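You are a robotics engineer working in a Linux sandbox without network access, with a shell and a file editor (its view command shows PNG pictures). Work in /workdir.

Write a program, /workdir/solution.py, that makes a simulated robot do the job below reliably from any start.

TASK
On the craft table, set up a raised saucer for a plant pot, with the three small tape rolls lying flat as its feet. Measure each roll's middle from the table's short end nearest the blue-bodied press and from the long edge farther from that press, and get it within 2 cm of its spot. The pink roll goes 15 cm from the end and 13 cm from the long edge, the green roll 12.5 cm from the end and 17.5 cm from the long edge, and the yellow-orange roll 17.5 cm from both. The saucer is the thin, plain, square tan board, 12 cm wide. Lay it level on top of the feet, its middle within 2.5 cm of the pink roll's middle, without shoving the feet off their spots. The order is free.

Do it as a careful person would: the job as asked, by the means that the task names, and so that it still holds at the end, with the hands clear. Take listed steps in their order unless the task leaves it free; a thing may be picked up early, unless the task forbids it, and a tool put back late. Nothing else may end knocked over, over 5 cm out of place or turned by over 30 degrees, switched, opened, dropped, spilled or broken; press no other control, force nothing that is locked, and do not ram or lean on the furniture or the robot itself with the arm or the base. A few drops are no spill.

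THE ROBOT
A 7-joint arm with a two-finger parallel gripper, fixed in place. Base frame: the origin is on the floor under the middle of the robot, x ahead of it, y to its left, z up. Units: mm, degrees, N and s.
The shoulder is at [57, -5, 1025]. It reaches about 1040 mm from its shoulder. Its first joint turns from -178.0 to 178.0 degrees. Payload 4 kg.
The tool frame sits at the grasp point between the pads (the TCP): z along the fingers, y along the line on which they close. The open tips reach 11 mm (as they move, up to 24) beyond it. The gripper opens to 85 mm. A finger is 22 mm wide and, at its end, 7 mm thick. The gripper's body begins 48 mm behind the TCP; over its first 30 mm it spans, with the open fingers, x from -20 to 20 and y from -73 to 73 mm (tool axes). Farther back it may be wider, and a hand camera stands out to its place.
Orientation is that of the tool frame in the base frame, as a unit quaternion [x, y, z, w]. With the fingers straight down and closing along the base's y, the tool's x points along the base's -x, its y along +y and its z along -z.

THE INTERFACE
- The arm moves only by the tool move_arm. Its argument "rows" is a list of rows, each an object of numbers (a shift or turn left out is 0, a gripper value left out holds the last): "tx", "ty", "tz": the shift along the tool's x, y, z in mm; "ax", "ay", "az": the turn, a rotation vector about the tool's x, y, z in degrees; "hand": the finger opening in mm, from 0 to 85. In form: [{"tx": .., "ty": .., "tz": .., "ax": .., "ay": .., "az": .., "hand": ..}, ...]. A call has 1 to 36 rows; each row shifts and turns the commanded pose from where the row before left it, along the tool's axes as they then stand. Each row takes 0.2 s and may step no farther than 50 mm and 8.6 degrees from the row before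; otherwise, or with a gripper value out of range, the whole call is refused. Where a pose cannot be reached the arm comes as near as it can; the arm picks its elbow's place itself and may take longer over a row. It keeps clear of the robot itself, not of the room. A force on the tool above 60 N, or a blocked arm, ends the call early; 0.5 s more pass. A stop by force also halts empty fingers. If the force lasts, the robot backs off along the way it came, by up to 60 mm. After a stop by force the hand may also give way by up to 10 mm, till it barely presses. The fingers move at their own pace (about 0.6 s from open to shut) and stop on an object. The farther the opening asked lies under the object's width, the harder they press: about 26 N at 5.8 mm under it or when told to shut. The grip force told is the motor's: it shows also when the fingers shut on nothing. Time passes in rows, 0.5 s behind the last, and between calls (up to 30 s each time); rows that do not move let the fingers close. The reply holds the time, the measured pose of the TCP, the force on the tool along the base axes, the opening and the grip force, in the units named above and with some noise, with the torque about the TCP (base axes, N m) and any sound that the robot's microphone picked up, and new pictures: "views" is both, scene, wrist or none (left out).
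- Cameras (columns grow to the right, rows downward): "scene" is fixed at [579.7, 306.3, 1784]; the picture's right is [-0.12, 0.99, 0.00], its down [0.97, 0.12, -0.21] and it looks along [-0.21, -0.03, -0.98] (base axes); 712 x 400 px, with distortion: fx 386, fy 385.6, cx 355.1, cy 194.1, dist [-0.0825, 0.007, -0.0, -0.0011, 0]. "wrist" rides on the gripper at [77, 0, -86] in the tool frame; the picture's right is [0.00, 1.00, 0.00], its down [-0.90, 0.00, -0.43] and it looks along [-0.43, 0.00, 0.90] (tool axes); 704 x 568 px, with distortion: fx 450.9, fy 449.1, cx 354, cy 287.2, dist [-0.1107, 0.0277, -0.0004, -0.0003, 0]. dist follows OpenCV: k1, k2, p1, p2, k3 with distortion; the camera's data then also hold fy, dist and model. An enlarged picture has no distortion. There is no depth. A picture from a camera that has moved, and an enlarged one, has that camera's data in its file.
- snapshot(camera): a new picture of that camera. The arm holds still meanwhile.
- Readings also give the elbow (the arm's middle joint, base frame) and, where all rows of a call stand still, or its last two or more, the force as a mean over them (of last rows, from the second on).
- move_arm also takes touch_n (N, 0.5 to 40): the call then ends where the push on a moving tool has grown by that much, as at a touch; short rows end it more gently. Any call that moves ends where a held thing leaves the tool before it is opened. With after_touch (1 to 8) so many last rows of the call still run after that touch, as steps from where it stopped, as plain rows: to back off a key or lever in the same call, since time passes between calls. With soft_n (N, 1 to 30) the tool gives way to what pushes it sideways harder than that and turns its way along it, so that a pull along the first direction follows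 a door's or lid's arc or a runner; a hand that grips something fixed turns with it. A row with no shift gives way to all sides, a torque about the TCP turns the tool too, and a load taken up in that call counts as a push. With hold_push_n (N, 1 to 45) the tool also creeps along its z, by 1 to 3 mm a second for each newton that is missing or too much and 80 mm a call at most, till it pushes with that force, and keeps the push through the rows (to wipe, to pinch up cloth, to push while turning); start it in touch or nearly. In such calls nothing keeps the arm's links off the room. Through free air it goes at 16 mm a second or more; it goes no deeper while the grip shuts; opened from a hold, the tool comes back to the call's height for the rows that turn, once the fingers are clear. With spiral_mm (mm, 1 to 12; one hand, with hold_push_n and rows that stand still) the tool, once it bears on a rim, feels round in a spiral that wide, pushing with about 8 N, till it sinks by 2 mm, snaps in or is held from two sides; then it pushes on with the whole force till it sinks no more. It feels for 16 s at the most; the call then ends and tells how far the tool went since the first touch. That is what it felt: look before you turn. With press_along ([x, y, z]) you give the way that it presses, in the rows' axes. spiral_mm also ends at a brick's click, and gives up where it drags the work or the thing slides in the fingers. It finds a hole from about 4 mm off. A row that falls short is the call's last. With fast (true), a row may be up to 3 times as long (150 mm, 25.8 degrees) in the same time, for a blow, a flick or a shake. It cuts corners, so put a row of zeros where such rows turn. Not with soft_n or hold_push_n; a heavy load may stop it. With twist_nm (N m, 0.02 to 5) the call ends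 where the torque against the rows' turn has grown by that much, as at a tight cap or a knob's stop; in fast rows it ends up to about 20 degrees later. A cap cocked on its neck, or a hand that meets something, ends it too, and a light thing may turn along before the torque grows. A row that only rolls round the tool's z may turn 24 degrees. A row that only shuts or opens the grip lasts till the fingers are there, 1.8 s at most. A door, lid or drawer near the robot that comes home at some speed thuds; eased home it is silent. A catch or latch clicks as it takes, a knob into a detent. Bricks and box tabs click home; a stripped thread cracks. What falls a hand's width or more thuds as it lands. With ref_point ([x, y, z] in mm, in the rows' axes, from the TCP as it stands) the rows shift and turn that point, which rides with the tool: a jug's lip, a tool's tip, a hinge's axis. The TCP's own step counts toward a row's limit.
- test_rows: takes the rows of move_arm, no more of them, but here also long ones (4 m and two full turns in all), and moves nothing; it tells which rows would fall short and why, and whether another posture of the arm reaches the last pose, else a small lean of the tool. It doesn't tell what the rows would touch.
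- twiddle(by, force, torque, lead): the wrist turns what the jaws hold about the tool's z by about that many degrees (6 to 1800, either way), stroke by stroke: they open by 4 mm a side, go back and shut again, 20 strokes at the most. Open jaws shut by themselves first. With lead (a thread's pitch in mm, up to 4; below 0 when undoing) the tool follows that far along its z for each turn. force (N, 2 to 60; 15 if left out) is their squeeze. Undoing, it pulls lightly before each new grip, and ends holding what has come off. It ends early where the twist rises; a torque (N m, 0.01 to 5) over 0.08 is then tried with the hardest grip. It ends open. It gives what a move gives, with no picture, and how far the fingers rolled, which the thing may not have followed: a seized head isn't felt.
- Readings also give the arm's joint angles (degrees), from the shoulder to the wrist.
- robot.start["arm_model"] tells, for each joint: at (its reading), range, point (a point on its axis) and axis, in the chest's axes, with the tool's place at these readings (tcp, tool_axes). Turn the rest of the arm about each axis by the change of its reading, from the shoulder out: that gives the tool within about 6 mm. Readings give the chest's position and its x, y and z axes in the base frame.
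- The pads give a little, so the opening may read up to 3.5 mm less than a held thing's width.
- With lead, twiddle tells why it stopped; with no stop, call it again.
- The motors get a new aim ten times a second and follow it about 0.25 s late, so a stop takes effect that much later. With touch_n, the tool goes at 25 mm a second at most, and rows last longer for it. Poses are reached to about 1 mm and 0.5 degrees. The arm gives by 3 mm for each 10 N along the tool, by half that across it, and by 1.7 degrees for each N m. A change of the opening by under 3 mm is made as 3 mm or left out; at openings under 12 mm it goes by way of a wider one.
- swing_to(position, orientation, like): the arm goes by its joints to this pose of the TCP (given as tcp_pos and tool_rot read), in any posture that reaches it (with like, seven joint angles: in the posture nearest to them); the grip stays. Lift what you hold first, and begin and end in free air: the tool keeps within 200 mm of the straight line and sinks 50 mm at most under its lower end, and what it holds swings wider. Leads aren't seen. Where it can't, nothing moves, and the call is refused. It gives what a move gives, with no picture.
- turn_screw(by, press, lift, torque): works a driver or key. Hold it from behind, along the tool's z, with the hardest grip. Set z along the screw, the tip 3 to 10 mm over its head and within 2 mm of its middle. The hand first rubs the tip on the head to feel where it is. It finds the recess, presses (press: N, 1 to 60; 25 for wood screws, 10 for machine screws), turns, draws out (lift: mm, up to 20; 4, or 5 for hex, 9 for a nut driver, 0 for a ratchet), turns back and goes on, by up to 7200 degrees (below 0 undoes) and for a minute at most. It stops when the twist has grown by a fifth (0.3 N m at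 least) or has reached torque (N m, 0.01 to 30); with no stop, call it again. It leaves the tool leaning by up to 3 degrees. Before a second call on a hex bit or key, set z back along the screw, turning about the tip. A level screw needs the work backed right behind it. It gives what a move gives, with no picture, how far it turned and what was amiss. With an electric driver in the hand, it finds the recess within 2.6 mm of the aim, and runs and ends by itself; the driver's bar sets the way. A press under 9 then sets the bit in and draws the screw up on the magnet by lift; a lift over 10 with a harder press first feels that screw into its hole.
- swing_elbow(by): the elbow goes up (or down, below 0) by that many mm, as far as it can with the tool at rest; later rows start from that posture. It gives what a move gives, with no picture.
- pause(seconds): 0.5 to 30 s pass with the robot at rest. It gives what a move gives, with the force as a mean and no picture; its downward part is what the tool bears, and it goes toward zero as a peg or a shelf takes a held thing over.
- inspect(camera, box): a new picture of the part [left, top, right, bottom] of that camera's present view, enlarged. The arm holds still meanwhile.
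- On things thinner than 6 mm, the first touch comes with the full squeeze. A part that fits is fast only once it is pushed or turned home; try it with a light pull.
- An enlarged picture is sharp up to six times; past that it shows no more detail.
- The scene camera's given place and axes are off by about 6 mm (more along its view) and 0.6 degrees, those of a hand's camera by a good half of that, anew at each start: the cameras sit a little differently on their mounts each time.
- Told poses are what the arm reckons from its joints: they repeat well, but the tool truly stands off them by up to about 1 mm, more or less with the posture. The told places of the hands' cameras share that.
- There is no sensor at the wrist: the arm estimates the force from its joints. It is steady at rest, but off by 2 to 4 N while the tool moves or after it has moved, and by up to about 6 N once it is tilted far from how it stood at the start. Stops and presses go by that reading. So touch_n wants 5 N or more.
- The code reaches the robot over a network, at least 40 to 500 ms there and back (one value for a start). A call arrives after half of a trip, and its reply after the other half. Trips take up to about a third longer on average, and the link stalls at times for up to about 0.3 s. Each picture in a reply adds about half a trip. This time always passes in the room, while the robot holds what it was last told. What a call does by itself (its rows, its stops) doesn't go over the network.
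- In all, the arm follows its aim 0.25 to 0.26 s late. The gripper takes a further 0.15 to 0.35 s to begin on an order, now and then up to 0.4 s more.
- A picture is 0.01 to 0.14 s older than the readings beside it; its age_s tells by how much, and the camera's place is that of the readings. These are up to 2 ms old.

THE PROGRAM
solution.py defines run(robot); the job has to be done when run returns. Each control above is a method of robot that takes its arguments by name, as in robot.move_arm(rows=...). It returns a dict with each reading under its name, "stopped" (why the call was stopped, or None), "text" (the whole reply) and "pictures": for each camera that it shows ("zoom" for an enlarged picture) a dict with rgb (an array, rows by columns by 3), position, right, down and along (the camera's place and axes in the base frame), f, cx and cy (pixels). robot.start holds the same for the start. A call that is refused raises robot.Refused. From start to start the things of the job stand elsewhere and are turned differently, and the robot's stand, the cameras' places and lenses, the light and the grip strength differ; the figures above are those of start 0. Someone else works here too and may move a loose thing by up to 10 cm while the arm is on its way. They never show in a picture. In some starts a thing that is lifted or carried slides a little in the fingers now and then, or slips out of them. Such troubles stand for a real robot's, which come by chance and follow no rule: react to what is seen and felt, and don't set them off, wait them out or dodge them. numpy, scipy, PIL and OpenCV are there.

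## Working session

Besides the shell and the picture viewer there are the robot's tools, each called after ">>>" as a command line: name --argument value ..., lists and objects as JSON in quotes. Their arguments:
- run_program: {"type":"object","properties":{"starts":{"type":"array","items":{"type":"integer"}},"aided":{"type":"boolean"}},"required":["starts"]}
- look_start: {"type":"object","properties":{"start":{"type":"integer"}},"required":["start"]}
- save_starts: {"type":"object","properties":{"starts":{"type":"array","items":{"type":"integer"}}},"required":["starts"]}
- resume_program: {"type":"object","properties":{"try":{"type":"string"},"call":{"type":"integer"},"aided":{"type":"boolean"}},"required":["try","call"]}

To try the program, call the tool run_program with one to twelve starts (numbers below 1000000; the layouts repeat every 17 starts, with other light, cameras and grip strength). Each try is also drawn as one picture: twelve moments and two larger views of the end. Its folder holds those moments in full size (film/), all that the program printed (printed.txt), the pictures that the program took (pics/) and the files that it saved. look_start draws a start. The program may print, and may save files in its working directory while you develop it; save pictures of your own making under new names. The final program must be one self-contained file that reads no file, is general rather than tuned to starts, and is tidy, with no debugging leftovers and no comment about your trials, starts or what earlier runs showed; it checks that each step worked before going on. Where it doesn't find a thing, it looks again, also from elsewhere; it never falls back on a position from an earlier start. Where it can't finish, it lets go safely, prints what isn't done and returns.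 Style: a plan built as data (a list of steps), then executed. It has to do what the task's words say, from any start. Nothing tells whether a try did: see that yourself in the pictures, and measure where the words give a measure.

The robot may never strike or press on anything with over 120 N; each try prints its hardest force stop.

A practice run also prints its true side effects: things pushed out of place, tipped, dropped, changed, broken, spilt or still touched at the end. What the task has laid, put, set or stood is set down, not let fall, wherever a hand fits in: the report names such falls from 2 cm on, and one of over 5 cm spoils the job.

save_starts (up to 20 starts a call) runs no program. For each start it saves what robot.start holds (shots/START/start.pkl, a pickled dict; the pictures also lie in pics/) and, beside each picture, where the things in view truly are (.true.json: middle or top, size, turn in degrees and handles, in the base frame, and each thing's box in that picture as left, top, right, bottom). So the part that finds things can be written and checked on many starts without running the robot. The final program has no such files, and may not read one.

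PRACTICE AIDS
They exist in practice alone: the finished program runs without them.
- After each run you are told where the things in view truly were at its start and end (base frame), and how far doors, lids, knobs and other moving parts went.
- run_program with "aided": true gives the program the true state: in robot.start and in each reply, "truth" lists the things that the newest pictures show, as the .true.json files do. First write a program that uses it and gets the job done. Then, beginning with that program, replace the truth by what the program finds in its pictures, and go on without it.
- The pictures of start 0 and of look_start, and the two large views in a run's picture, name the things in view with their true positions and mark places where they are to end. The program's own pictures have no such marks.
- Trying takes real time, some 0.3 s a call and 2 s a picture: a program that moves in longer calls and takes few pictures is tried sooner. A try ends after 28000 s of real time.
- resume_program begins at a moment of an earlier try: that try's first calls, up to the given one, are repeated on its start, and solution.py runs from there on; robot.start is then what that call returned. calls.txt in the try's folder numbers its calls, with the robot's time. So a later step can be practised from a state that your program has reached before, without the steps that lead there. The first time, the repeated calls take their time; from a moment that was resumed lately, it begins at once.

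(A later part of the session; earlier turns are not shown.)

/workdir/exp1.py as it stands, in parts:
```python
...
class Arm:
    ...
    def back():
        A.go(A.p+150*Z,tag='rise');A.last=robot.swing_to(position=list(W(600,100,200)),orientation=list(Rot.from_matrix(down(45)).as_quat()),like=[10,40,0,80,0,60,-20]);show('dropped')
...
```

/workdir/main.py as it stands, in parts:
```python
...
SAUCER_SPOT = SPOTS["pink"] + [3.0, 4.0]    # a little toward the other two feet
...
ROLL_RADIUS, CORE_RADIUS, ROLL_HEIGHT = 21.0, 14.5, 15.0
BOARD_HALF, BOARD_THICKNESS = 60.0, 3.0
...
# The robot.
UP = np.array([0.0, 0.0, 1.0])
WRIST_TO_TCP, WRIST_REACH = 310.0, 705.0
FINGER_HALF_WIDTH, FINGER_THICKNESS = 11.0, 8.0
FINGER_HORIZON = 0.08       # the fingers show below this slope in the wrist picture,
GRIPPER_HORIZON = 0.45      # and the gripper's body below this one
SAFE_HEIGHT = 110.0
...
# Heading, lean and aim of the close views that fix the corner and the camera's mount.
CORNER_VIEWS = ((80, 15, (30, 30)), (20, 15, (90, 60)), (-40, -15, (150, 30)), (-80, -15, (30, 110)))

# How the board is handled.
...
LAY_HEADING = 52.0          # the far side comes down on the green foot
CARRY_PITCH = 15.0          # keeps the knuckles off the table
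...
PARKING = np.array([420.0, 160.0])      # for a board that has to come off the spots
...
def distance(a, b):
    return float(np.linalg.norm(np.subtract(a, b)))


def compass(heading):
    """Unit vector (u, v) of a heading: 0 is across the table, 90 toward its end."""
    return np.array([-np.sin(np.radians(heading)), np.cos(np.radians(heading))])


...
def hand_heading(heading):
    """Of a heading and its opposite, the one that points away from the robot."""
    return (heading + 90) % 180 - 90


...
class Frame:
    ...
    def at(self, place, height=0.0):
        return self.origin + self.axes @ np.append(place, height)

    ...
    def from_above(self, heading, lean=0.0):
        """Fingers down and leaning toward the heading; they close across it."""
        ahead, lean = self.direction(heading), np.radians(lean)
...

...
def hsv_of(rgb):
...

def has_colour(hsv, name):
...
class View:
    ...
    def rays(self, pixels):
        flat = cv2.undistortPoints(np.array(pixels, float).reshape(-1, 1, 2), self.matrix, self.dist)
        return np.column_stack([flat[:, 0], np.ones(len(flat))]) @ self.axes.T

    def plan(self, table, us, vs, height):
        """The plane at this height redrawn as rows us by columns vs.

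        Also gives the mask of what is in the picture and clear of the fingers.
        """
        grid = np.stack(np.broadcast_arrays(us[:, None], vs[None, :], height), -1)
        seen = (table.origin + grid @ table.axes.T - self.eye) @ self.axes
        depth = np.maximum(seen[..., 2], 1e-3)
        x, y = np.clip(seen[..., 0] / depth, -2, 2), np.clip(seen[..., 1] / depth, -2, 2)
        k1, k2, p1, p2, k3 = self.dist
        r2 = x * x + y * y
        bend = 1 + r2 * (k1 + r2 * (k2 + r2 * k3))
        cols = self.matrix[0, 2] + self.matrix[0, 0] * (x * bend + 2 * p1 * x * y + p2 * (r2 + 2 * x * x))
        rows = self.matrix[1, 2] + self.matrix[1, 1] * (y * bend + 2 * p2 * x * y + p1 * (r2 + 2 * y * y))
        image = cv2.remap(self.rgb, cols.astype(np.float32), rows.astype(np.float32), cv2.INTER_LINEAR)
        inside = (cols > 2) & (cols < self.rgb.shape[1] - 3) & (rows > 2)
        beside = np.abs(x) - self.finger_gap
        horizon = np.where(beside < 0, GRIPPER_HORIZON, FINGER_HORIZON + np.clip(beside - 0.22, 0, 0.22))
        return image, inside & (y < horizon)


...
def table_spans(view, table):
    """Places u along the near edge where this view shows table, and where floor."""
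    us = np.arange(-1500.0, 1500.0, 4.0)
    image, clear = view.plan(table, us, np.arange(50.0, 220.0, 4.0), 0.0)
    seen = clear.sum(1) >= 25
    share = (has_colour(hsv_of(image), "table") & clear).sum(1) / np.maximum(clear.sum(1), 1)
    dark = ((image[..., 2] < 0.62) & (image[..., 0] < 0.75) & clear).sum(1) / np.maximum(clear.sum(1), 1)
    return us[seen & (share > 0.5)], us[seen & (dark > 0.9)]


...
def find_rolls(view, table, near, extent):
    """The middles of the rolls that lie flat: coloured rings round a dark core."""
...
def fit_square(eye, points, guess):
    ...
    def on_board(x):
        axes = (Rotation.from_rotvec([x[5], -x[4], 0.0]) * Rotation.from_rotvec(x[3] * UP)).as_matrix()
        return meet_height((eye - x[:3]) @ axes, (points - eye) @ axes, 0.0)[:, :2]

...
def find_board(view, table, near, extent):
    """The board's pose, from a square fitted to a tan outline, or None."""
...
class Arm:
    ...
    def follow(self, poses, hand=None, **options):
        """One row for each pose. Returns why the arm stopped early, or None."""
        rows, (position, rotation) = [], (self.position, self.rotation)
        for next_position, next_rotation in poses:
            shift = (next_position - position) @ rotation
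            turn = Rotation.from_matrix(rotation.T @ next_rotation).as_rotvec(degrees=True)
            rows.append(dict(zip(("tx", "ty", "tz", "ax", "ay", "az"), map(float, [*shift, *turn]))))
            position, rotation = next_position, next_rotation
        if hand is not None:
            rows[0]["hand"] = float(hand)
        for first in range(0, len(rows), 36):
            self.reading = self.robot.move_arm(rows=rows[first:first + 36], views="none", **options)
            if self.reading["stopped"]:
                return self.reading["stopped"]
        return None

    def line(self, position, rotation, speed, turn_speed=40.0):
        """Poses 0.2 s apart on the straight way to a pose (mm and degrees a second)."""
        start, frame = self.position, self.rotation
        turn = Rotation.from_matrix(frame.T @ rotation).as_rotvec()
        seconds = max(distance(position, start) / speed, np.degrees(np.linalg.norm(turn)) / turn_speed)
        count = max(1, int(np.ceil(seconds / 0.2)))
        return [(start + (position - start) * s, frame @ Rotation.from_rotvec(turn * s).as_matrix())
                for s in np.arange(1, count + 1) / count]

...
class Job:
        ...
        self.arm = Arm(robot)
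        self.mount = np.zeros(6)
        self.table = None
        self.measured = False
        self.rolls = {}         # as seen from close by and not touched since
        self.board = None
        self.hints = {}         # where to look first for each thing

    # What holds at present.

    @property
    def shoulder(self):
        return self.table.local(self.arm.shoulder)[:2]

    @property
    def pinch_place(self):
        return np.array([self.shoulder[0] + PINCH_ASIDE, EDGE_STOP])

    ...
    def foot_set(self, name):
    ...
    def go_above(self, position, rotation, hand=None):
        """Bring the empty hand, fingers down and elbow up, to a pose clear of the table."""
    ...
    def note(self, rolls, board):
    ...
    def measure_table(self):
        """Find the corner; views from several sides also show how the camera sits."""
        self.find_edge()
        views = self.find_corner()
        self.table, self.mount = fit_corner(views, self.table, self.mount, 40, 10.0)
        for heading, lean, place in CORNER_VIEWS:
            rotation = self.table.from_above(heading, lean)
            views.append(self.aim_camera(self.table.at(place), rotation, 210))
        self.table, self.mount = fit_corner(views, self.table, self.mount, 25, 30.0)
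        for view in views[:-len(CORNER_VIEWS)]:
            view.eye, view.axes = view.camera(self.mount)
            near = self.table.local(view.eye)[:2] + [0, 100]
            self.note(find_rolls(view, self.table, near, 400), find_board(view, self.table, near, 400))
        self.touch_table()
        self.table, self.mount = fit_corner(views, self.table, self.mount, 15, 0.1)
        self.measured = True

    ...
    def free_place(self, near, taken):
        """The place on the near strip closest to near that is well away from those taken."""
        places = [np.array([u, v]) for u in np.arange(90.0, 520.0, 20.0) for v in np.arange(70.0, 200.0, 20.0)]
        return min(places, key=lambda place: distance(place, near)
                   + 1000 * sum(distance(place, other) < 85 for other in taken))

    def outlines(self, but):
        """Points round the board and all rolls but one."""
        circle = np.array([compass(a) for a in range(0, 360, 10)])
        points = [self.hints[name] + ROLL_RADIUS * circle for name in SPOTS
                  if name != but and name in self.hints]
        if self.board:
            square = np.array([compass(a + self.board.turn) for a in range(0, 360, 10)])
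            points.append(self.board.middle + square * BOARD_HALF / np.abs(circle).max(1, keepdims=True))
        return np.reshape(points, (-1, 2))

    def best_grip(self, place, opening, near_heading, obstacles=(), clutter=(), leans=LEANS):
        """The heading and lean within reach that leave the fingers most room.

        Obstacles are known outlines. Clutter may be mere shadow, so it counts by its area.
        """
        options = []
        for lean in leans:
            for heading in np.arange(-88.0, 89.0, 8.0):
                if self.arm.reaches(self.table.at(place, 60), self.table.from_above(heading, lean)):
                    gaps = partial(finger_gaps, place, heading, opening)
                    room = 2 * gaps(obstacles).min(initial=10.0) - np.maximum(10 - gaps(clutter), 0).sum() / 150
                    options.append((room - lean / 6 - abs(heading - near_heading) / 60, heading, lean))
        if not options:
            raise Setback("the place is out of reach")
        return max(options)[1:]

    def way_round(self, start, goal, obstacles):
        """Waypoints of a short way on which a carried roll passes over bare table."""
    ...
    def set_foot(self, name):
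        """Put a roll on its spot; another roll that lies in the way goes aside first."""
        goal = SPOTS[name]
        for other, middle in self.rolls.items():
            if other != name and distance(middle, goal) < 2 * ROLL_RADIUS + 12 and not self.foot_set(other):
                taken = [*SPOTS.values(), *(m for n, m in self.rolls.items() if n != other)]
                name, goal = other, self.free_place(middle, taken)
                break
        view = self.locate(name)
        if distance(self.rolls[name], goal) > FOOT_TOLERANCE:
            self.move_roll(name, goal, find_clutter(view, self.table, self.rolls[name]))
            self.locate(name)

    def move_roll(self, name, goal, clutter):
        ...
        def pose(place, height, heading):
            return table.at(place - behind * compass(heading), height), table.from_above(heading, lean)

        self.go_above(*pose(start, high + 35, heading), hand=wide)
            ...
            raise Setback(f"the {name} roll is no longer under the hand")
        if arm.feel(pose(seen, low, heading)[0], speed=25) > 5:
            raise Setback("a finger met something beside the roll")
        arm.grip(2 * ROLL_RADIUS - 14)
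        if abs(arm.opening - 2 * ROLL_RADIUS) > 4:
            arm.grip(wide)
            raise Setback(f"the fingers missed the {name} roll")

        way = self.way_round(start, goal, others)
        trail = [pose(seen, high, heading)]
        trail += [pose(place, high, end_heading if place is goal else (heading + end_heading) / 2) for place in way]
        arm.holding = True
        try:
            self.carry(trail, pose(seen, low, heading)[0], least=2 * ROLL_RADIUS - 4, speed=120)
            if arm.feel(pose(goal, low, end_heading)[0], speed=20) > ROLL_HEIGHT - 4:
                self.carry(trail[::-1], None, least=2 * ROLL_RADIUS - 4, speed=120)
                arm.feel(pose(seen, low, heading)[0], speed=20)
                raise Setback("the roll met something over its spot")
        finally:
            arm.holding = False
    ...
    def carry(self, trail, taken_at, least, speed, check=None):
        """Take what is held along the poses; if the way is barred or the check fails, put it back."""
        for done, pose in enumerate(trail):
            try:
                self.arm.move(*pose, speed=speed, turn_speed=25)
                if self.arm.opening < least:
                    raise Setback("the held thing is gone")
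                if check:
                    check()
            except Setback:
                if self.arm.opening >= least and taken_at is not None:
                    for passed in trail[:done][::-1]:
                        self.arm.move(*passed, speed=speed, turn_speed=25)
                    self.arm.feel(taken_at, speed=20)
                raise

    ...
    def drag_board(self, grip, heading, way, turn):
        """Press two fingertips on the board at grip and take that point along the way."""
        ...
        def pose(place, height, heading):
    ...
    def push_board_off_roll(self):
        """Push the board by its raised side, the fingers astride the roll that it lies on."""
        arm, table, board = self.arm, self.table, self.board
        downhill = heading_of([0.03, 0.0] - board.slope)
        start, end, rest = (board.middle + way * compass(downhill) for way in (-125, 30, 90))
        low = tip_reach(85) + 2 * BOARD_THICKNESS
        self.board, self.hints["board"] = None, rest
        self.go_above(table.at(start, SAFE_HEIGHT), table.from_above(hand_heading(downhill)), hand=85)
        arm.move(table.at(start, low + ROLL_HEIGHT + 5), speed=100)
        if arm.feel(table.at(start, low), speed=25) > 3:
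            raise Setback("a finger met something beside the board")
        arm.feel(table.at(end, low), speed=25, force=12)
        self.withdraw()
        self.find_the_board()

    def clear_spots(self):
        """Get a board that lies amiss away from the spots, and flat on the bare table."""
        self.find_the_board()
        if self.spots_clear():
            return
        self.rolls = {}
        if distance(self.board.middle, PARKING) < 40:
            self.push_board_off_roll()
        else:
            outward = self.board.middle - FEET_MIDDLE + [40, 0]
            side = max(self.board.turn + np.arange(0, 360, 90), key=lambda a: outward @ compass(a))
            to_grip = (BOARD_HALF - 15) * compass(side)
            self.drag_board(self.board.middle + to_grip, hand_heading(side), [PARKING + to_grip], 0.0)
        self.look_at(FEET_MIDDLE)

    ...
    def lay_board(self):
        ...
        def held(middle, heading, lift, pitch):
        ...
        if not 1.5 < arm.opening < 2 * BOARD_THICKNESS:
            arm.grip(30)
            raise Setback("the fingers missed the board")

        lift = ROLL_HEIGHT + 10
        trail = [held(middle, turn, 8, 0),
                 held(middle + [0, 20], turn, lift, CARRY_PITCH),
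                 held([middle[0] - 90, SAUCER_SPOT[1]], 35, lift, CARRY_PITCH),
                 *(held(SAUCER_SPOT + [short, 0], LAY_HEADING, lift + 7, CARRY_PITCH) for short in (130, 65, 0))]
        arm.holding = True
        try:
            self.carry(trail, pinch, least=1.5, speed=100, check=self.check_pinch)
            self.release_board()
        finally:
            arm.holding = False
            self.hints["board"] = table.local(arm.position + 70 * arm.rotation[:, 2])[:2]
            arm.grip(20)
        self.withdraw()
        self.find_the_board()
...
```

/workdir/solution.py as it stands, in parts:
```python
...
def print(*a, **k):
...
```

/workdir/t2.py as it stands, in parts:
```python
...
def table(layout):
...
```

```bash
cd /workdir && cp main.py main_v4.py && python3 - <<'E'
s=open('main.py').read()
def rep(a,b,n=1):
    global s
    assert s.count(a)==n,(a,s.count(a))
    s=s.replace(a,b)
rep('''CORNER_VIEWS = ((80, 15, (30, 30)), (20, 15, (90, 60)), (-40, -15, (150, 30)), (-80, -15, (30, 110)))''',
'''CORNER_VIEWS = ((80, 15, (30, 30)), (20, 15, (90, 60)),
                (-40, -15, (150, 30)), (-80, -15, (30, 110)))''')
rep('''        flat = cv2.undistortPoints(np.array(pixels, float).reshape(-1, 1, 2), self.matrix, self.dist)
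''','''        pixels = np.array(pixels, float).reshape(-1, 1, 2)
        flat = cv2.undistortPoints(pixels, self.matrix, self.dist)
''')
rep('''        cols = self.matrix[0, 2] + self.matrix[0, 0] * (x * bend + 2 * p1 * x * y + p2 * (r2 + 2 * x * x))
        rows = self.matrix[1, 2] + self.matrix[1, 1] * (y * bend + 2 * p2 * x * y + p1 * (r2 + 2 * y * y))
        image = cv2.remap(self.rgb, cols.astype(np.float32), rows.astype(np.float32), cv2.INTER_LINEAR)
''','''        (fx, _, cx), (_, fy, cy), _ = self.matrix
        cols = cx + fx * (x * bend + 2 * p1 * x * y + p2 * (r2 + 2 * x * x))
        rows = cy + fy * (y * bend + 2 * p2 * x * y + p1 * (r2 + 2 * y * y))
        image = cv2.remap(self.rgb, np.float32(cols), np.float32(rows), cv2.INTER_LINEAR)
''')
rep('''        horizon = np.where(beside < 0, GRIPPER_HORIZON, FINGER_HORIZON + np.clip(beside - 0.22, 0, 0.22))
''','''        horizon = np.where(beside < 0, GRIPPER_HORIZON,
                           FINGER_HORIZON + np.clip(beside - 0.22, 0, 0.22))
''')
rep('''    seen = clear.sum(1) >= 25
    share = (has_colour(hsv_of(image), "table") & clear).sum(1) / np.maximum(clear.sum(1), 1)
    dark = ((image[..., 2] < 0.62) & (image[..., 0] < 0.75) & clear).sum(1) / np.maximum(clear.sum(1), 1)
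    return us[seen & (share > 0.5)], us[seen & (dark > 0.9)]
''','''    seen = clear.sum(1)
    top = (has_colour(hsv_of(image), "table") & clear).sum(1)
    dark = ((image[..., 2] < 0.62) & (image[..., 0] < 0.75) & clear).sum(1)
    return us[(seen >= 25) & (top > 0.5 * seen)], us[(seen >= 25) & (dark > 0.9 * seen)]
''')
rep('''        axes = (Rotation.from_rotvec([x[5], -x[4], 0.0]) * Rotation.from_rotvec(x[3] * UP)).as_matrix()
''','''        tilt = Rotation.from_rotvec([x[5], -x[4], 0.0])
        axes = (tilt * Rotation.from_rotvec(x[3] * UP)).as_matrix()
''')
rep('''            rows.append(dict(zip(("tx", "ty", "tz", "ax", "ay", "az"), map(float, [*shift, *turn]))))
''','''            rows.append(dict(zip(ROW_KEYS, map(float, [*shift, *turn]))))
''')
rep('''UP = np.array([0.0, 0.0, 1.0])
''','''UP = np.array([0.0, 0.0, 1.0])
ROW_KEYS = ("tx", "ty", "tz", "ax", "ay", "az")
''')
rep('''        seconds = max(distance(position, start) / speed, np.degrees(np.linalg.norm(turn)) / turn_speed)
''','''        angle = np.degrees(np.linalg.norm(turn))
        seconds = max(distance(position, start) / speed, angle / turn_speed)
''')
rep('''            self.note(find_rolls(view, self.table, near, 400), find_board(view, self.table, near, 400))
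''','''            self.note(find_rolls(view, self.table, near, 400),
                      find_board(view, self.table, near, 400))
''')
rep('''        places = [np.array([u, v]) for u in np.arange(90.0, 520.0, 20.0) for v in np.arange(70.0, 200.0, 20.0)]
''','''        places = [np.array([u, v]) for u in np.arange(90.0, 520.0, 20.0)
                  for v in np.arange(70.0, 200.0, 20.0)]
''')
rep('''            points.append(self.board.middle + square * BOARD_HALF / np.abs(circle).max(1, keepdims=True))
''','''            to_rim = BOARD_HALF / np.abs(circle).max(1, keepdims=True)
            points.append(self.board.middle + square * to_rim)
''')
rep('''                    room = 2 * gaps(obstacles).min(initial=10.0) - np.maximum(10 - gaps(clutter), 0).sum() / 150
                    options.append((room - lean / 6 - abs(heading - near_heading) / 60, heading, lean))
''','''                    room = 2 * gaps(obstacles).min(initial=10.0)
                    crowding = np.maximum(10 - gaps(clutter), 0).sum() / 150
                    strain = lean / 6 + abs(heading - near_heading) / 60
                    options.append((room - crowding - strain, heading, lean))
''')
rep('''            if other != name and distance(middle, goal) < 2 * ROLL_RADIUS + 12 and not self.foot_set(other):
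''','''            in_the_way = other != name and distance(middle, goal) < 2 * ROLL_RADIUS + 12
            if in_the_way and not self.foot_set(other):
''')
rep('''            return table.at(place - behind * compass(heading), height), table.from_above(heading, lean)
''','''            return (table.at(place - behind * compass(heading), height),
                    table.from_above(heading, lean))
''',2)
rep('''        way = self.way_round(start, goal, others)
        trail = [pose(seen, high, heading)]
        trail += [pose(place, high, end_heading if place is goal else (heading + end_heading) / 2) for place in way]
''','''        trail = [pose(seen, high, heading),
                 *(pose(place, high, (heading + end_heading) / 2)
                   for place in self.way_round(start, goal, others)[:-1]),
                 pose(goal, high, end_heading)]
''')
rep('''"""Take what is held along the poses; if the way is barred or the check fails, put it back."""''',
    '''"""Carry a thing along the poses; if the way is barred or the check fails, put it back."""''')
rep('''        self.go_above(table.at(start, SAFE_HEIGHT), table.from_above(hand_heading(downhill)), hand=85)
''','''        rotation = table.from_above(hand_heading(downhill))
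        self.go_above(table.at(start, SAFE_HEIGHT), rotation, hand=85)
''')
rep('''            self.drag_board(self.board.middle + to_grip, hand_heading(side), [PARKING + to_grip], 0.0)
''','''            self.drag_board(self.board.middle + to_grip, hand_heading(side), [PARKING + to_grip], 0)
''')
rep('''                 *(held(SAUCER_SPOT + [short, 0], LAY_HEADING, lift + 7, CARRY_PITCH) for short in (130, 65, 0))]
''','''                 *(held(SAUCER_SPOT + [short, 0], LAY_HEADING, lift + 7, CARRY_PITCH)
                   for short in (130, 65, 0))]
''')
rep('''    # What holds at present.
''','''    # What holds at present.
''')
open('main.py','w').write(s)
E
awk 'length>100{print FNR": "$0}' main.py; python3 -c "import main; print('ok')"; cp main.py solution.py; grep -n -i -E 'truth|open\(|start [0-9]|trial|debug|pickle' solution.py; sed -n '/^class Job/,/def shoulder/p' main.py
```

```text
ok
class Job:
    """What is known of the table and its things, and the actions on them."""

    def __init__(self, robot):
        self.arm = Arm(robot)
        self.mount = np.zeros(6)
        self.table = None
        self.measured = False
        self.rolls = {}         # as seen from close by and not touched since
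        self.board = None
        self.hints = {}         # where to look first for each thing

    # What holds at present.

    @property
    def shoulder(self):
```

>>> run_program --starts '[310,311,312,313,314,315,316,317,318,319,320,321]'

```text
start 310: the program ran to its end; ended at 184 s after 122 calls; force stops 0; side effects: none; picture: runs/022_start310/film.png
truly, at the start (base frame, mm): roll of washi tape middle [424.0, 327.0, 767.0], turned 43.0 degrees; roll of washi tape middle [536.0, 298.0, 767.0], turned 40.0 degrees; roll of washi tape middle [417.0, 445.0, 767.0], turned -135.0 degrees; spine board middle [705.0, 128.0, 761.0], turned 48.0 degrees; pocket journal middle [608.0, 481.0, 767.0], turned -43.0 degrees; pocket journal middle [509.0, 566.0, 767.0], turned -48.0 degrees; pulp coaster middle [686.0, 332.0, 761.0], turned -45.0 degrees; pocket journal middle [424.0, 665.0, 767.0], turned -41.0 degrees; pulp coaster middle [778.0, 410.0, 761.0], turned -49.0 degrees; smeared coaster middle [594.0, 714.0, 761.0], turned -39.0 degrees
truly, at the end (base frame, mm): roll of washi tape middle [305.0, 480.0, 767.0], turned -80.0 degrees; spine board middle [259.0, 483.0, 776.0], turned 96.0 degrees; pocket journal middle [424.0, 665.0, 767.0], turned -41.0 degrees; pocket journal middle [509.0, 566.0, 767.0], turned -48.0 degrees; pocket journal middle [608.0, 481.0, 767.0], turned -43.0 degrees
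measure the table
find the board
set the green foot
set the yellow foot
set the pink foot
slide the board near the edge
slide the board over the edge
lay the board on the feet
The saucer lies level on its three feet.

start 311: the program ran to its end; ended at 213 s after 123 calls; force stops 0; side effects: none; picture: runs/022_start311/film.png
truly, at the start (base frame, mm): roll of washi tape middle [684.0, 228.0, 767.0], turned 137.0 degrees; craft table top [940.0, 269.0, 760.0], turned -45.0 degrees; roll of washi tape middle [416.0, 325.0, 767.0], turned -46.0 degrees; roll of washi tape middle [312.0, 484.0, 767.0], turned -138.0 degrees; spine board middle [719.0, 32.0, 761.0], turned 20.0 degrees; pulp coaster middle [650.0, 439.0, 761.0], turned -45.0 degrees; invitation box middle [799.0, 333.0, 766.0], turned -46.0 degrees
truly, at the end (base frame, mm): craft table top [940.0, 269.0, 760.0], turned -45.0 degrees; roll of washi tape middle [234.0, 623.0, 767.0], turned -46.0 degrees; roll of washi tape middle [269.0, 588.0, 767.0], turned -83.0 degrees; spine board middle [223.0, 576.0, 776.0], turned 97.0 degrees; pocket journal middle [473.0, 672.0, 767.0], turned -48.0 degrees; pocket journal middle [573.0, 587.0, 767.0], turned -43.0 degrees
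measure the table
find the board
set the green foot
set the yellow foot
set the pink foot
slide the board near the edge
slide the board over the edge
lay the board on the feet
The saucer lies level on its three feet.

start 312: the program ran to its end; ended at 235 s after 146 calls; force stops 0; side effects: none; picture: runs/022_start312/film.png
truly, at the start (base frame, mm): roll of washi tape middle [493.0, 149.0, 767.0], turned 136.0 degrees; craft table top [940.0, 198.0, 760.0], turned -45.0 degrees; roll of washi tape middle [377.0, 192.0, 767.0], turned -134.0 degrees; roll of washi tape middle [395.0, 444.0, 767.0], turned -51.0 degrees; spine board middle [616.0, 134.0, 761.0], turned -49.0 degrees; pulp coaster middle [650.0, 368.0, 761.0], turned -45.0 degrees; pocket journal middle [573.0, 516.0, 767.0], turned -43.0 degrees; pulp coaster middle [742.0, 446.0, 761.0], turned -49.0 degrees; invitation box middle [799.0, 262.0, 766.0], turned -46.0 degrees; pocket journal middle [474.0, 601.0, 767.0], turned -48.0 degrees; craft sponge middle [855.0, 375.0, 776.0]; noel stamp middle [841.0, 502.0, 798.0], turned -45.0 degrees
truly, at the end (base frame, mm): craft table top [940.0, 198.0, 760.0], turned -45.0 degrees; roll of washi tape middle [235.0, 551.0, 767.0], turned -135.0 degrees; roll of washi tape middle [270.0, 516.0, 767.0], turned 11.0 degrees; spine board middle [225.0, 507.0, 776.0], turned 7.0 degrees; pocket journal middle [474.0, 601.0, 767.0], turned -48.0 degrees; pocket journal middle [389.0, 700.0, 767.0], turned -41.0 degrees; pocket journal middle [573.0, 516.0, 767.0], turned -43.0 degrees
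measure the table
find the board
set the green foot
set the yellow foot
set the pink foot
  setback: stopped in row 11: the held thing left the tool; the commanded pose is now the measured one
set the pink foot
slide the board near the edge
  setback: the board is no longer under the hand
find the board
slide the board near the edge
slide the board over the edge
lay the board on the feet
The saucer lies level on its three feet.

start 313: the program ran to its end; ended at 368 s after 212 calls; force stops 0; side effects: none; picture: runs/022_start313/film.png
truly, at the start (base frame, mm): roll of washi tape middle [445.0, 508.0, 767.0], turned -43.0 degrees; craft table top [976.0, 304.0, 760.0], turned -45.0 degrees; roll of washi tape middle [601.0, 331.0, 767.0], turned -50.0 degrees; roll of washi tape middle [479.0, 347.0, 767.0], turned -130.0 degrees; spine board middle [707.0, 163.0, 761.0], turned 100.0 degrees
truly, at the end (base frame, mm): roll of washi tape middle [271.0, 658.0, 767.0], turned -59.0 degrees; roll of washi tape middle [305.0, 622.0, 767.0], turned -74.0 degrees; spine board middle [259.0, 610.0, 776.0], turned -83.0 degrees; pocket journal middle [509.0, 707.0, 767.0], turned -48.0 degrees; pocket journal middle [424.0, 806.0, 767.0], turned -41.0 degrees; pocket journal middle [608.0, 622.0, 767.0], turned -43.0 degrees
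measure the table
find the board
set the green foot
set the yellow foot
set the pink foot
slide the board near the edge
slide the board over the edge
lay the board on the feet
  setback: stopped in row 21: the held thing left the tool; the commanded pose is now the measured one
find the board
clear the spots
slide the board near the edge
slide the board over the edge
lay the board on the feet
  setback: the fingers missed the board
find the board
slide the board over the edge
lay the board on the feet
The saucer lies level on its three feet.

start 314: the program ran to its end; ended at 213 s after 120 calls; force stops 0; side effects: none; picture: runs/022_start314/film.png
truly, at the start (base frame, mm): roll of washi tape middle [510.0, 263.0, 767.0], turned -46.0 degrees; roll of washi tape middle [404.0, 357.0, 767.0], turned 45.0 degrees; roll of washi tape middle [441.0, 181.0, 767.0], turned -129.0 degrees; spine board middle [714.0, 164.0, 761.0], turned 136.0 degrees
truly, at the end (base frame, mm): roll of washi tape middle [269.0, 517.0, 767.0], turned 45.0 degrees; roll of washi tape middle [303.0, 482.0, 767.0], turned -73.0 degrees; spine board middle [259.0, 475.0, 776.0], turned -174.0 degrees; pocket journal middle [424.0, 665.0, 767.0], turned -41.0 degrees; pocket journal middle [509.0, 566.0, 767.0], turned -48.0 degrees; pocket journal middle [608.0, 481.0, 767.0], turned -43.0 degrees
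measure the table
find the board
set the green foot
set the yellow foot
set the pink foot
slide the board near the edge
slide the board over the edge
lay the board on the feet
The saucer lies level on its three feet.

start 315: the program ran to its end; ended at 202 s after 122 calls; force stops 0; side effects: none; picture: runs/022_start315/film.png
truly, at the start (base frame, mm): roll of washi tape middle [786.0, 205.0, 767.0], turned 46.0 degrees; craft table top [1046.0, 234.0, 760.0], turned -45.0 degrees; roll of washi tape middle [531.0, 299.0, 767.0], turned 135.0 degrees; roll of washi tape middle [643.0, 408.0, 767.0], turned -134.0 degrees; spine board middle [635.0, 143.0, 761.0], turned -111.0 degrees
truly, at the end (base frame, mm): craft table top [1046.0, 234.0, 760.0], turned -45.0 degrees; roll of washi tape middle [341.0, 589.0, 767.0], turned 134.0 degrees; roll of washi tape middle [375.0, 553.0, 767.0], turned -78.0 degrees; spine board middle [330.0, 538.0, 776.0], turned -82.0 degrees; pocket journal middle [580.0, 637.0, 767.0], turned -48.0 degrees; pocket journal middle [495.0, 736.0, 767.0], turned -41.0 degrees; pocket journal middle [679.0, 552.0, 767.0], turned -43.0 degrees
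truly, parts that move: wax melter tap lever turns from 0 (shut) to 22 (open) degrees: -0 at the start, -0 to -0 on the way, -0 at the end
measure the table
find the board
set the green foot
set the yellow foot
set the pink foot
slide the board near the edge
slide the board over the edge
lay the board on the feet
The saucer lies level on its three feet.

start 316: the program ran to its end; ended at 234 s after 120 calls; force stops 0; side effects: none; picture: runs/022_start316/film.png
truly, at the start (base frame, mm): roll of washi tape middle [617.0, 201.0, 767.0], turned 41.0 degrees; roll of washi tape middle [463.0, 308.0, 767.0], turned -43.0 degrees; roll of washi tape middle [302.0, 377.0, 767.0], turned -135.0 degrees; spine board middle [600.0, 15.0, 761.0], turned 25.0 degrees
truly, at the end (base frame, mm): roll of washi tape middle [272.0, 517.0, 767.0], turned -43.0 degrees; roll of washi tape middle [305.0, 480.0, 767.0], turned -80.0 degrees; spine board middle [261.0, 468.0, 776.0], turned 97.0 degrees; pocket journal middle [424.0, 665.0, 767.0], turned -41.0 degrees; pocket journal middle [509.0, 566.0, 767.0], turned -48.0 degrees; pocket journal middle [608.0, 481.0, 767.0], turned -43.0 degrees
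measure the table
find the board
set the green foot
set the yellow foot
set the pink foot
slide the board near the edge
slide the board over the edge
lay the board on the feet
The saucer lies level on its three feet.

start 317: the program ran to its end; ended at 243 s after 131 calls; force stops 0; side effects: none; picture: runs/022_start317/film.png
truly, at the start (base frame, mm): roll of washi tape middle [609.0, 301.0, 767.0], turned 49.0 degrees; roll of washi tape middle [436.0, 465.0, 767.0], turned -43.0 degrees; roll of washi tape middle [389.0, 552.0, 767.0], turned 131.0 degrees; spine board middle [516.0, 197.0, 761.0], turned 159.0 degrees
truly, at the end (base frame, mm): roll of washi tape middle [234.0, 625.0, 767.0], turned -44.0 degrees; roll of washi tape middle [269.0, 588.0, 767.0], turned -174.0 degrees; spine board middle [225.0, 574.0, 776.0], turned -173.0 degrees; pocket journal middle [473.0, 672.0, 767.0], turned -48.0 degrees; pocket journal middle [389.0, 771.0, 767.0], turned -41.0 degrees; pocket journal middle [573.0, 587.0, 767.0], turned -43.0 degrees
measure the table
find the board
set the green foot
set the yellow foot
set the pink foot
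slide the board near the edge
  setback: the board is no longer under the hand
find the board
slide the board near the edge
slide the board over the edge
lay the board on the feet
The saucer lies level on its three feet.

start 318: the program ran to its end; ended at 196 s after 122 calls; force stops 0; side effects: none; picture: runs/022_start318/film.png
truly, at the start (base frame, mm): roll of washi tape middle [530.0, 248.0, 767.0], turned -45.0 degrees; craft table top [976.0, 234.0, 760.0], turned -45.0 degrees; roll of washi tape middle [431.0, 429.0, 767.0], turned 38.0 degrees; roll of washi tape middle [244.0, 391.0, 767.0], turned 50.0 degrees; spine board middle [727.0, 37.0, 761.0], turned 42.0 degrees; pocket journal middle [608.0, 552.0, 767.0], turned -43.0 degrees; pulp coaster middle [686.0, 403.0, 761.0], turned -45.0 degrees; pocket journal middle [509.0, 637.0, 767.0], turned -48.0 degrees; pocket journal middle [424.0, 736.0, 767.0], turned -41.0 degrees; pulp coaster middle [778.0, 481.0, 761.0], turned -49.0 degrees
truly, at the end (base frame, mm): craft table top [976.0, 234.0, 760.0], turned -45.0 degrees; roll of washi tape middle [269.0, 587.0, 767.0], turned 38.0 degrees; roll of washi tape middle [305.0, 553.0, 767.0], turned 114.0 degrees; spine board middle [259.0, 538.0, 776.0], turned 97.0 degrees; pocket journal middle [509.0, 637.0, 767.0], turned -48.0 degrees; pocket journal middle [424.0, 736.0, 767.0], turned -41.0 degrees; pocket journal middle [608.0, 552.0, 767.0], turned -43.0 degrees
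measure the table
find the board
set the green foot
set the yellow foot
set the pink foot
slide the board near the edge
slide the board over the edge
lay the board on the feet
The saucer lies level on its three feet.

start 319: the program ran to its end; ended at 314 s after 202 calls; force stops 0; side effects: none; picture: runs/022_start319/film.png
truly, at the start (base frame, mm): roll of washi tape middle [658.0, 204.0, 767.0], turned -43.0 degrees; craft table top [940.0, 269.0, 760.0], turned -45.0 degrees; roll of washi tape middle [460.0, 389.0, 767.0], turned -45.0 degrees; roll of washi tape middle [408.0, 463.0, 767.0], turned 50.0 degrees; spine board middle [750.0, 112.0, 761.0], turned 36.0 degrees; pocket journal middle [573.0, 587.0, 767.0], turned -43.0 degrees; pocket journal middle [474.0, 672.0, 767.0], turned -48.0 degrees; pulp coaster middle [651.0, 438.0, 761.0], turned -45.0 degrees
truly, at the end (base frame, mm): craft table top [940.0, 269.0, 760.0], turned -45.0 degrees; roll of washi tape middle [236.0, 623.0, 767.0], turned -59.0 degrees; roll of washi tape middle [270.0, 587.0, 767.0], turned 106.0 degrees; spine board middle [223.0, 575.0, 776.0], turned 97.0 degrees; pocket journal middle [474.0, 672.0, 767.0], turned -48.0 degrees; pocket journal middle [389.0, 771.0, 767.0], turned -41.0 degrees; pocket journal middle [573.0, 587.0, 767.0], turned -43.0 degrees
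truly, parts that move: foil press die slides from 0 (shut) to 34 (open) mm: -0 at the start, -0 to -0 on the way, -0 at the end; wax melter tap lever turns from 0 (shut) to 22 (open) degrees: -0 at the start, -0 to -0 on the way, -0 at the end
measure the table
find the board
set the green foot
  setback: the green roll is no longer under the hand
set the green foot
set the yellow foot
set the pink foot
  setback: stopped in row 18: the held thing left the tool; the commanded pose is now the measured one
set the pink foot
  setback: stopped in row 7: the held thing left the tool; the commanded pose is now the measured one
set the pink foot
slide the board near the edge
slide the board over the edge
lay the board on the feet
  setback: stopped in row 17: the held thing left the tool; the commanded pose is now the measured one
find the board
slide the board near the edge
slide the board over the edge
lay the board on the feet
The saucer lies level on its three feet.

start 320: the program ran to its end; ended at 271 s after 148 calls; force stops 0; side effects: none; picture: runs/022_start320/film.png
truly, at the start (base frame, mm): roll of washi tape middle [416.0, 340.0, 767.0], turned 44.0 degrees; craft table top [976.0, 304.0, 760.0], turned -45.0 degrees; roll of washi tape middle [561.0, 281.0, 767.0], turned -44.0 degrees; roll of washi tape middle [514.0, 562.0, 767.0], turned -45.0 degrees; spine board middle [807.0, 121.0, 761.0], turned -127.0 degrees
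truly, at the end (base frame, mm): craft table top [976.0, 304.0, 760.0], turned -45.0 degrees; roll of washi tape middle [269.0, 659.0, 767.0], turned -29.0 degrees; roll of washi tape middle [304.0, 623.0, 767.0], turned 11.0 degrees; spine board middle [259.0, 609.0, 776.0], turned -83.0 degrees; pocket journal middle [509.0, 707.0, 767.0], turned -48.0 degrees; pocket journal middle [424.0, 806.0, 767.0], turned -41.0 degrees; pocket journal middle [608.0, 622.0, 767.0], turned -43.0 degrees
truly, parts that move: craft spray bottle trigger turns from 0 (shut) to 20 (open) degrees: -0 at the start, -0 to -0 on the way, -0 at the end; wax melter tap lever turns from 0 (shut) to 22 (open) degrees: -0 at the start, -0 to -0 on the way, -0 at the end
measure the table
find the board
set the green foot
  setback: stopped in row 18: the held thing left the tool; the commanded pose is now the measured one
set the green foot
set the yellow foot
set the pink foot
  setback: stopped in row 12: the held thing left the tool; the commanded pose is now the measured one
set the pink foot
slide the board near the edge
slide the board over the edge
lay the board on the feet
The saucer lies level on its three feet.

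start 321: the program ran to its end; ended at 197 s after 128 calls; force stops 0; side effects: none; picture: runs/022_start321/film.png
truly, at the start (base frame, mm): roll of washi tape middle [428.0, 275.0, 767.0], turned -134.0 degrees; craft table top [1011.0, 198.0, 760.0], turned -45.0 degrees; roll of washi tape middle [537.0, 415.0, 767.0], turned 137.0 degrees; roll of washi tape middle [491.0, 200.0, 767.0], turned 38.0 degrees; spine board middle [674.0, 21.0, 761.0], turned 13.0 degrees
truly, at the end (base frame, mm): craft table top [1011.0, 198.0, 760.0], turned -45.0 degrees; roll of washi tape middle [306.0, 553.0, 767.0], turned 139.0 degrees; roll of washi tape middle [340.0, 518.0, 767.0], turned 94.0 degrees; spine board middle [295.0, 503.0, 776.0], turned 97.0 degrees; pocket journal middle [544.0, 601.0, 767.0], turned -48.0 degrees; pocket journal middle [459.0, 700.0, 767.0], turned -41.0 degrees; pocket journal middle [643.0, 516.0, 767.0], turned -43.0 degrees
measure the table
find the board
set the green foot
  setback: the green roll is no longer under the hand
set the green foot
set the yellow foot
set the pink foot
slide the board near the edge
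slide the board over the edge
lay the board on the feet
The saucer lies level on its three feet.
```

```bash
cd /workdir && cat > chk.py <<'E'
import numpy as np
C={}
for ls,c in (((0,5,11,13),(20.8,587)),((1,3,12),(56.8,551.5)),((2,7,14),(56.8,622)),((4,8,10),(56.8,481)),((6,),(20.8,516)),((9,),(127.8,551)),((15,16),(92,516))):
    for l in ls: C[l]=np.array(c)
def uv(s,p):
    d=np.array(p)-C[s%17]; return np.array([d[0]-d[1],d[0]+d[1]])/2**.5
def show(R):
    for s,(g,y,b) in R.items():
        f=lambda p,t:'  hid' if p is None else '%5.1f'%np.linalg.norm(uv(s,p)-t)
        print(s,'green',f(g,(125,175)),'yellow',f(y,(175,175)),'board-pinkspot',f(b,(150,130)),uv(s,b).round(1))
E
python3 - <<'E'
from chk import show
show({310:(None,(305,480),(259,483)),311:((234,623),(269,588),(223,576)),312:((235,551),(270,516),(225,507)),313:((271,658),(305,622),(259,610)),
314:((269,517),(303,482),(259,475)),315:((341,589),(375,553),(330,538)),316:((272,517),(305,480),(261,468)),317:((234,625),(269,588),(225,574)),
318:((269,587),(305,553),(259,538)),319:((236,623),(270,587),(223,575)),320:((269,659),(304,623),(259,609)),321:((306,553),(340,518),(295,503))})
E
ls runs/022_start313/pics | tail -32 | tr '\n' ' '; cat mont.py
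```

```text
310 green   hid yellow   1.2 board-pinkspot  16.7 [141.6 144.4]
311 green   1.2 yellow   1.2 board-pinkspot   5.3 [150.8 135.2]
312 green   2.1 yellow   1.7 board-pinkspot   8.1 [150.8 138. ]
313 green   2.2 yellow   0.7 board-pinkspot   4.7 [151.5 134.5]
314 green   0.6 yellow   1.6 board-pinkspot   9.2 [147.2 138.7]
315 green   2.9 yellow   2.0 board-pinkspot   4.4 [152.2 133.8]
316 green   3.1 yellow   1.2 board-pinkspot   6.3 [153.6 135.2]
317 green   2.9 yellow   1.2 board-pinkspot   6.3 [153.6 135.2]
318 green   0.2 yellow   1.7 board-pinkspot   4.3 [152.5 133.4]
319 green   3.1 yellow   1.7 board-pinkspot   4.7 [151.5 134.5]
320 green   1.6 yellow   1.0 board-pinkspot   4.4 [152.2 133.8]
321 green   2.5 yellow   2.1 board-pinkspot   5.1 [152.7 134.4]
190_wrist.json 190_wrist.png 200_wrist.json 200_wrist.png 202_wrist.json 202_wrist.png 205_wrist.json 205_wrist.png 209_wrist.json 209_wrist.png 214_wrist.json 214_wrist.png 217_wrist.json 217_wrist.png 219_wrist.json 219_wrist.png 222_wrist.json 222_wrist.png 228_wrist.json 228_wrist.png 230_wrist.json 230_wrist.png 232_wrist.json 232_wrist.png 234_wrist.json 234_wrist.png 236_wrist.json 236_wrist.png 238_wrist.json 238_wrist.png 248_wrist.json 248_wrist.png import sys
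from PIL import Image
fs=sys.argv[1:]
n=len(fs);c=2 if n<=4 else 3
s=1 if n<=4 else 0.7
ims=[Image.open(f).convert('RGB') for f in fs]
w,h=int(max(i.width for i in ims)*s),int(max(i.height for i in ims)*s)
W=Image.new('RGB',(c*w,h*((n+c-1)//c)))
for i,m in enumerate(ims): W.paste(m.resize((int(m.width*s),int(m.height*s))),((i%c)*w,(i//c)*h))
W.save('/tmp/a.png')
```

View /workdir/runs/022_start310/film.png

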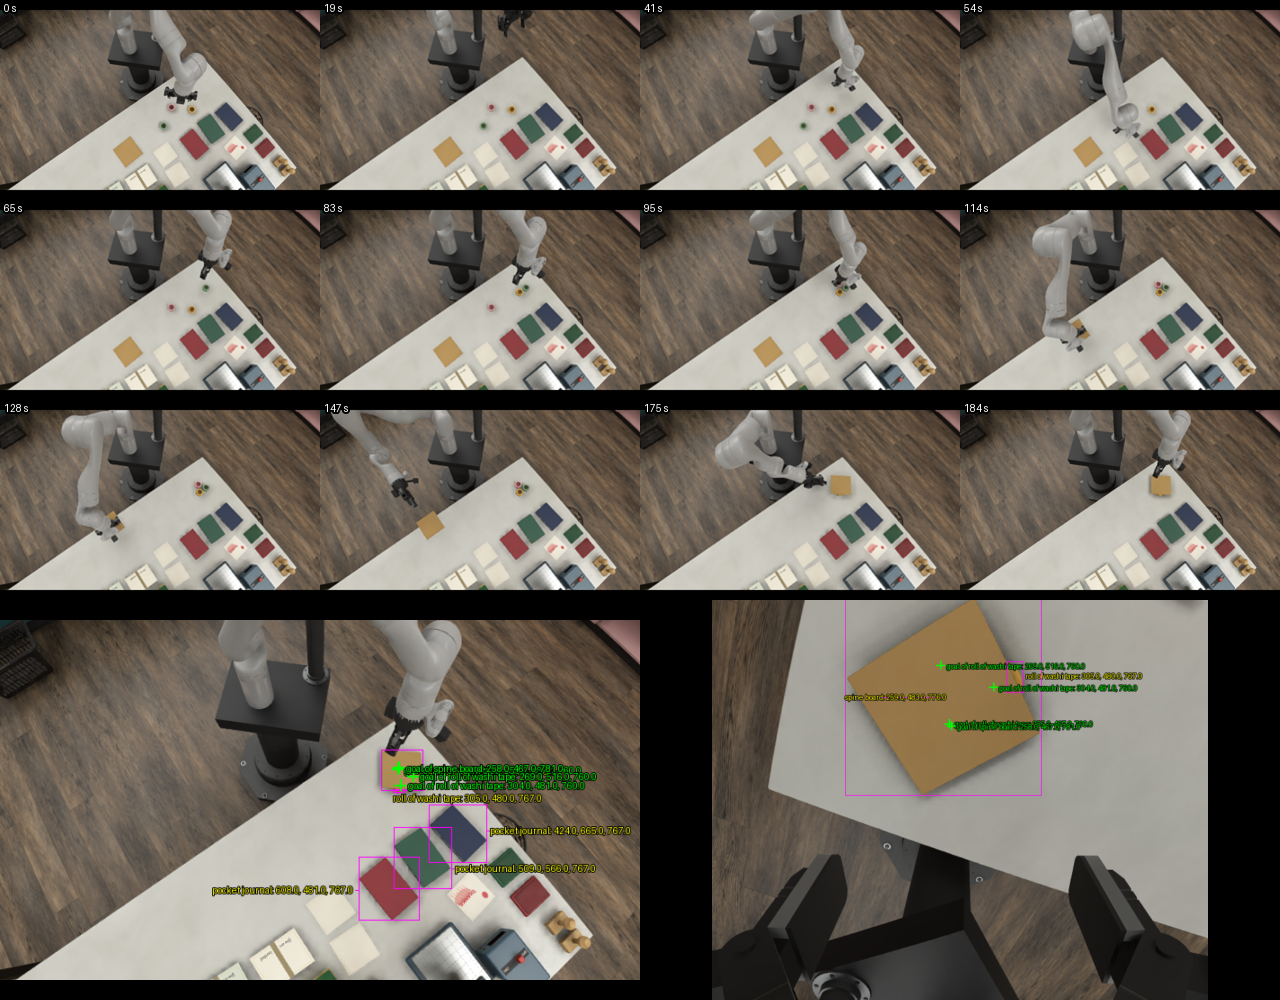

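View /workdir/runs/022_start313/film.png

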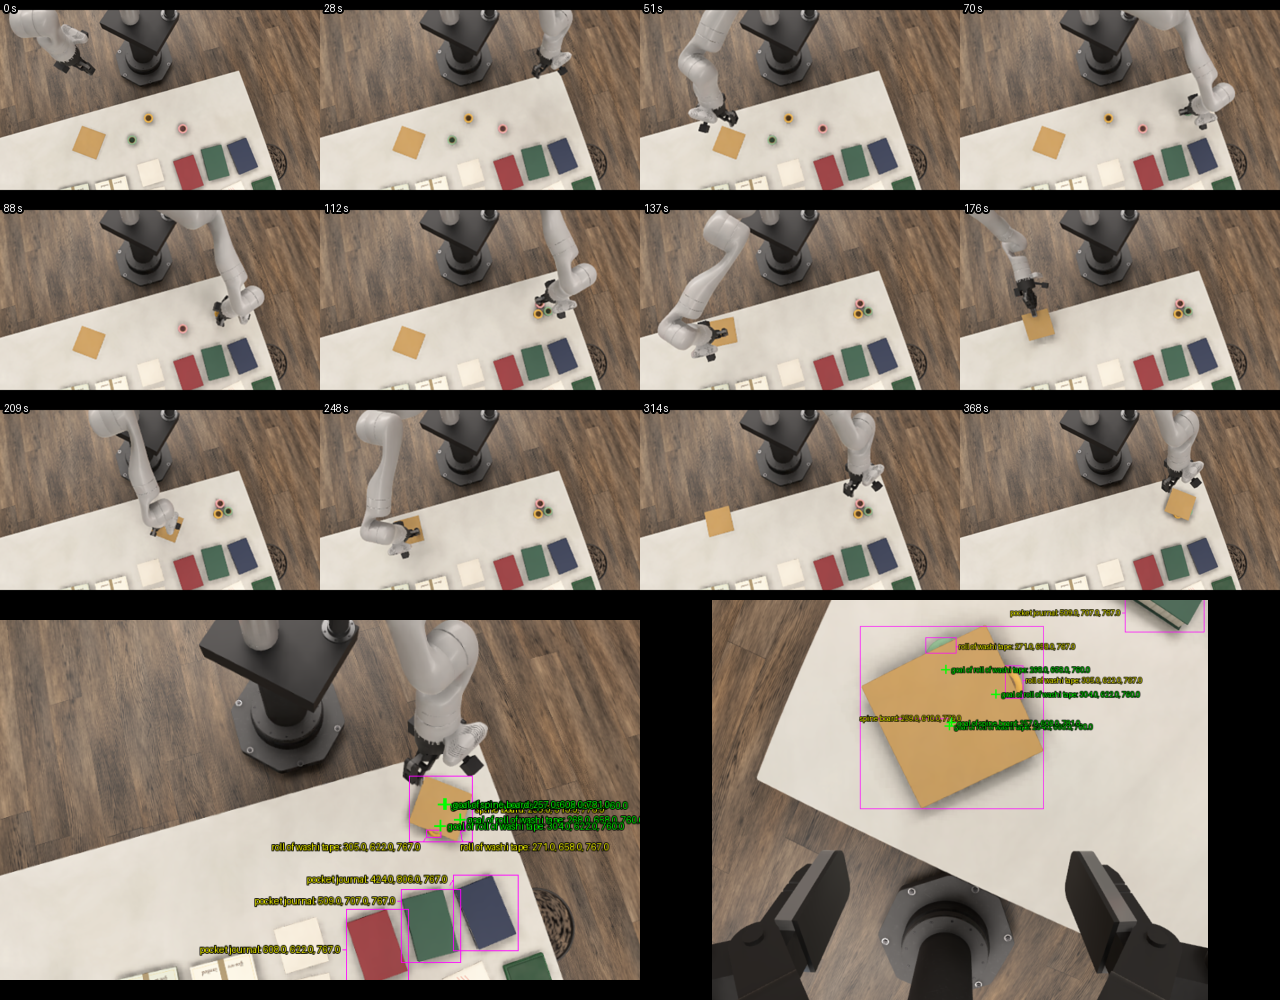

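```bash
cd /workdir && ls runs/022_start310/pics/*.png | tail -9 | tr '\n' ' '; echo; sed -n '150,185p' runs/022_start313/calls.txt | tr '\n' ';'; echo; ls runs/022_start313/pics/*.png | tail -24 | xargs -n1 basename | tr '\n' ' '; python3 mont.py $(ls runs/022_start310/pics/*.png | tail -8 | head -6)
```

```text
runs/022_start310/pics/115_wrist.png runs/022_start310/pics/119_wrist.png runs/022_start310/pics/125_wrist.png runs/022_start310/pics/127_wrist.png runs/022_start310/pics/129_wrist.png runs/022_start310/pics/131_wrist.png runs/022_start310/pics/134_wrist.png runs/022_start310/pics/136_wrist.png runs/022_start310/pics/147_wrist.png 
150 253.2 s move_arm;151 254.8 s move_arm;152 255.0 s snapshot;153 259.7 s move_arm;154 259.9 s snapshot;155 264.5 s move_arm;156 264.7 s snapshot;157 271.6 s swing_to;158 273.2 s move_arm;159 273.4 s snapshot;160 275.5 s move_arm;161 277.2 s move_arm;162 278.6 s move_arm;163 280.1 s move_arm;164 281.9 s move_arm;165 284.0 s move_arm;166 290.1 s swing_to;167 291.6 s move_arm;168 291.8 s snapshot;169 293.1 s move_arm;170 293.2 s snapshot;171 294.4 s move_arm;172 294.5 s snapshot;173 296.7 s move_arm;174 298.0 s move_arm;175 301.1 s move_arm;176 301.3 s snapshot;177 304.7 s move_arm;178 306.2 s move_arm;179 307.7 s move_arm;180 309.4 s move_arm;181 309.6 s snapshot;182 314.3 s move_arm;183 314.4 s snapshot;184 319.1 s move_arm;185 319.3 s snapshot;
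158_wrist.png 163_wrist.png 170_wrist.png 172_wrist.png 177_wrist.png 182_wrist.png 184_wrist.png 187_wrist.png 190_wrist.png 200_wrist.png 202_wrist.png 205_wrist.png 209_wrist.png 214_wrist.png 217_wrist.png 219_wrist.png 222_wrist.png 228_wrist.png 230_wrist.png 232_wrist.png 234_wrist.png 236_wrist.png 238_wrist.png 248_wrist.png 
```

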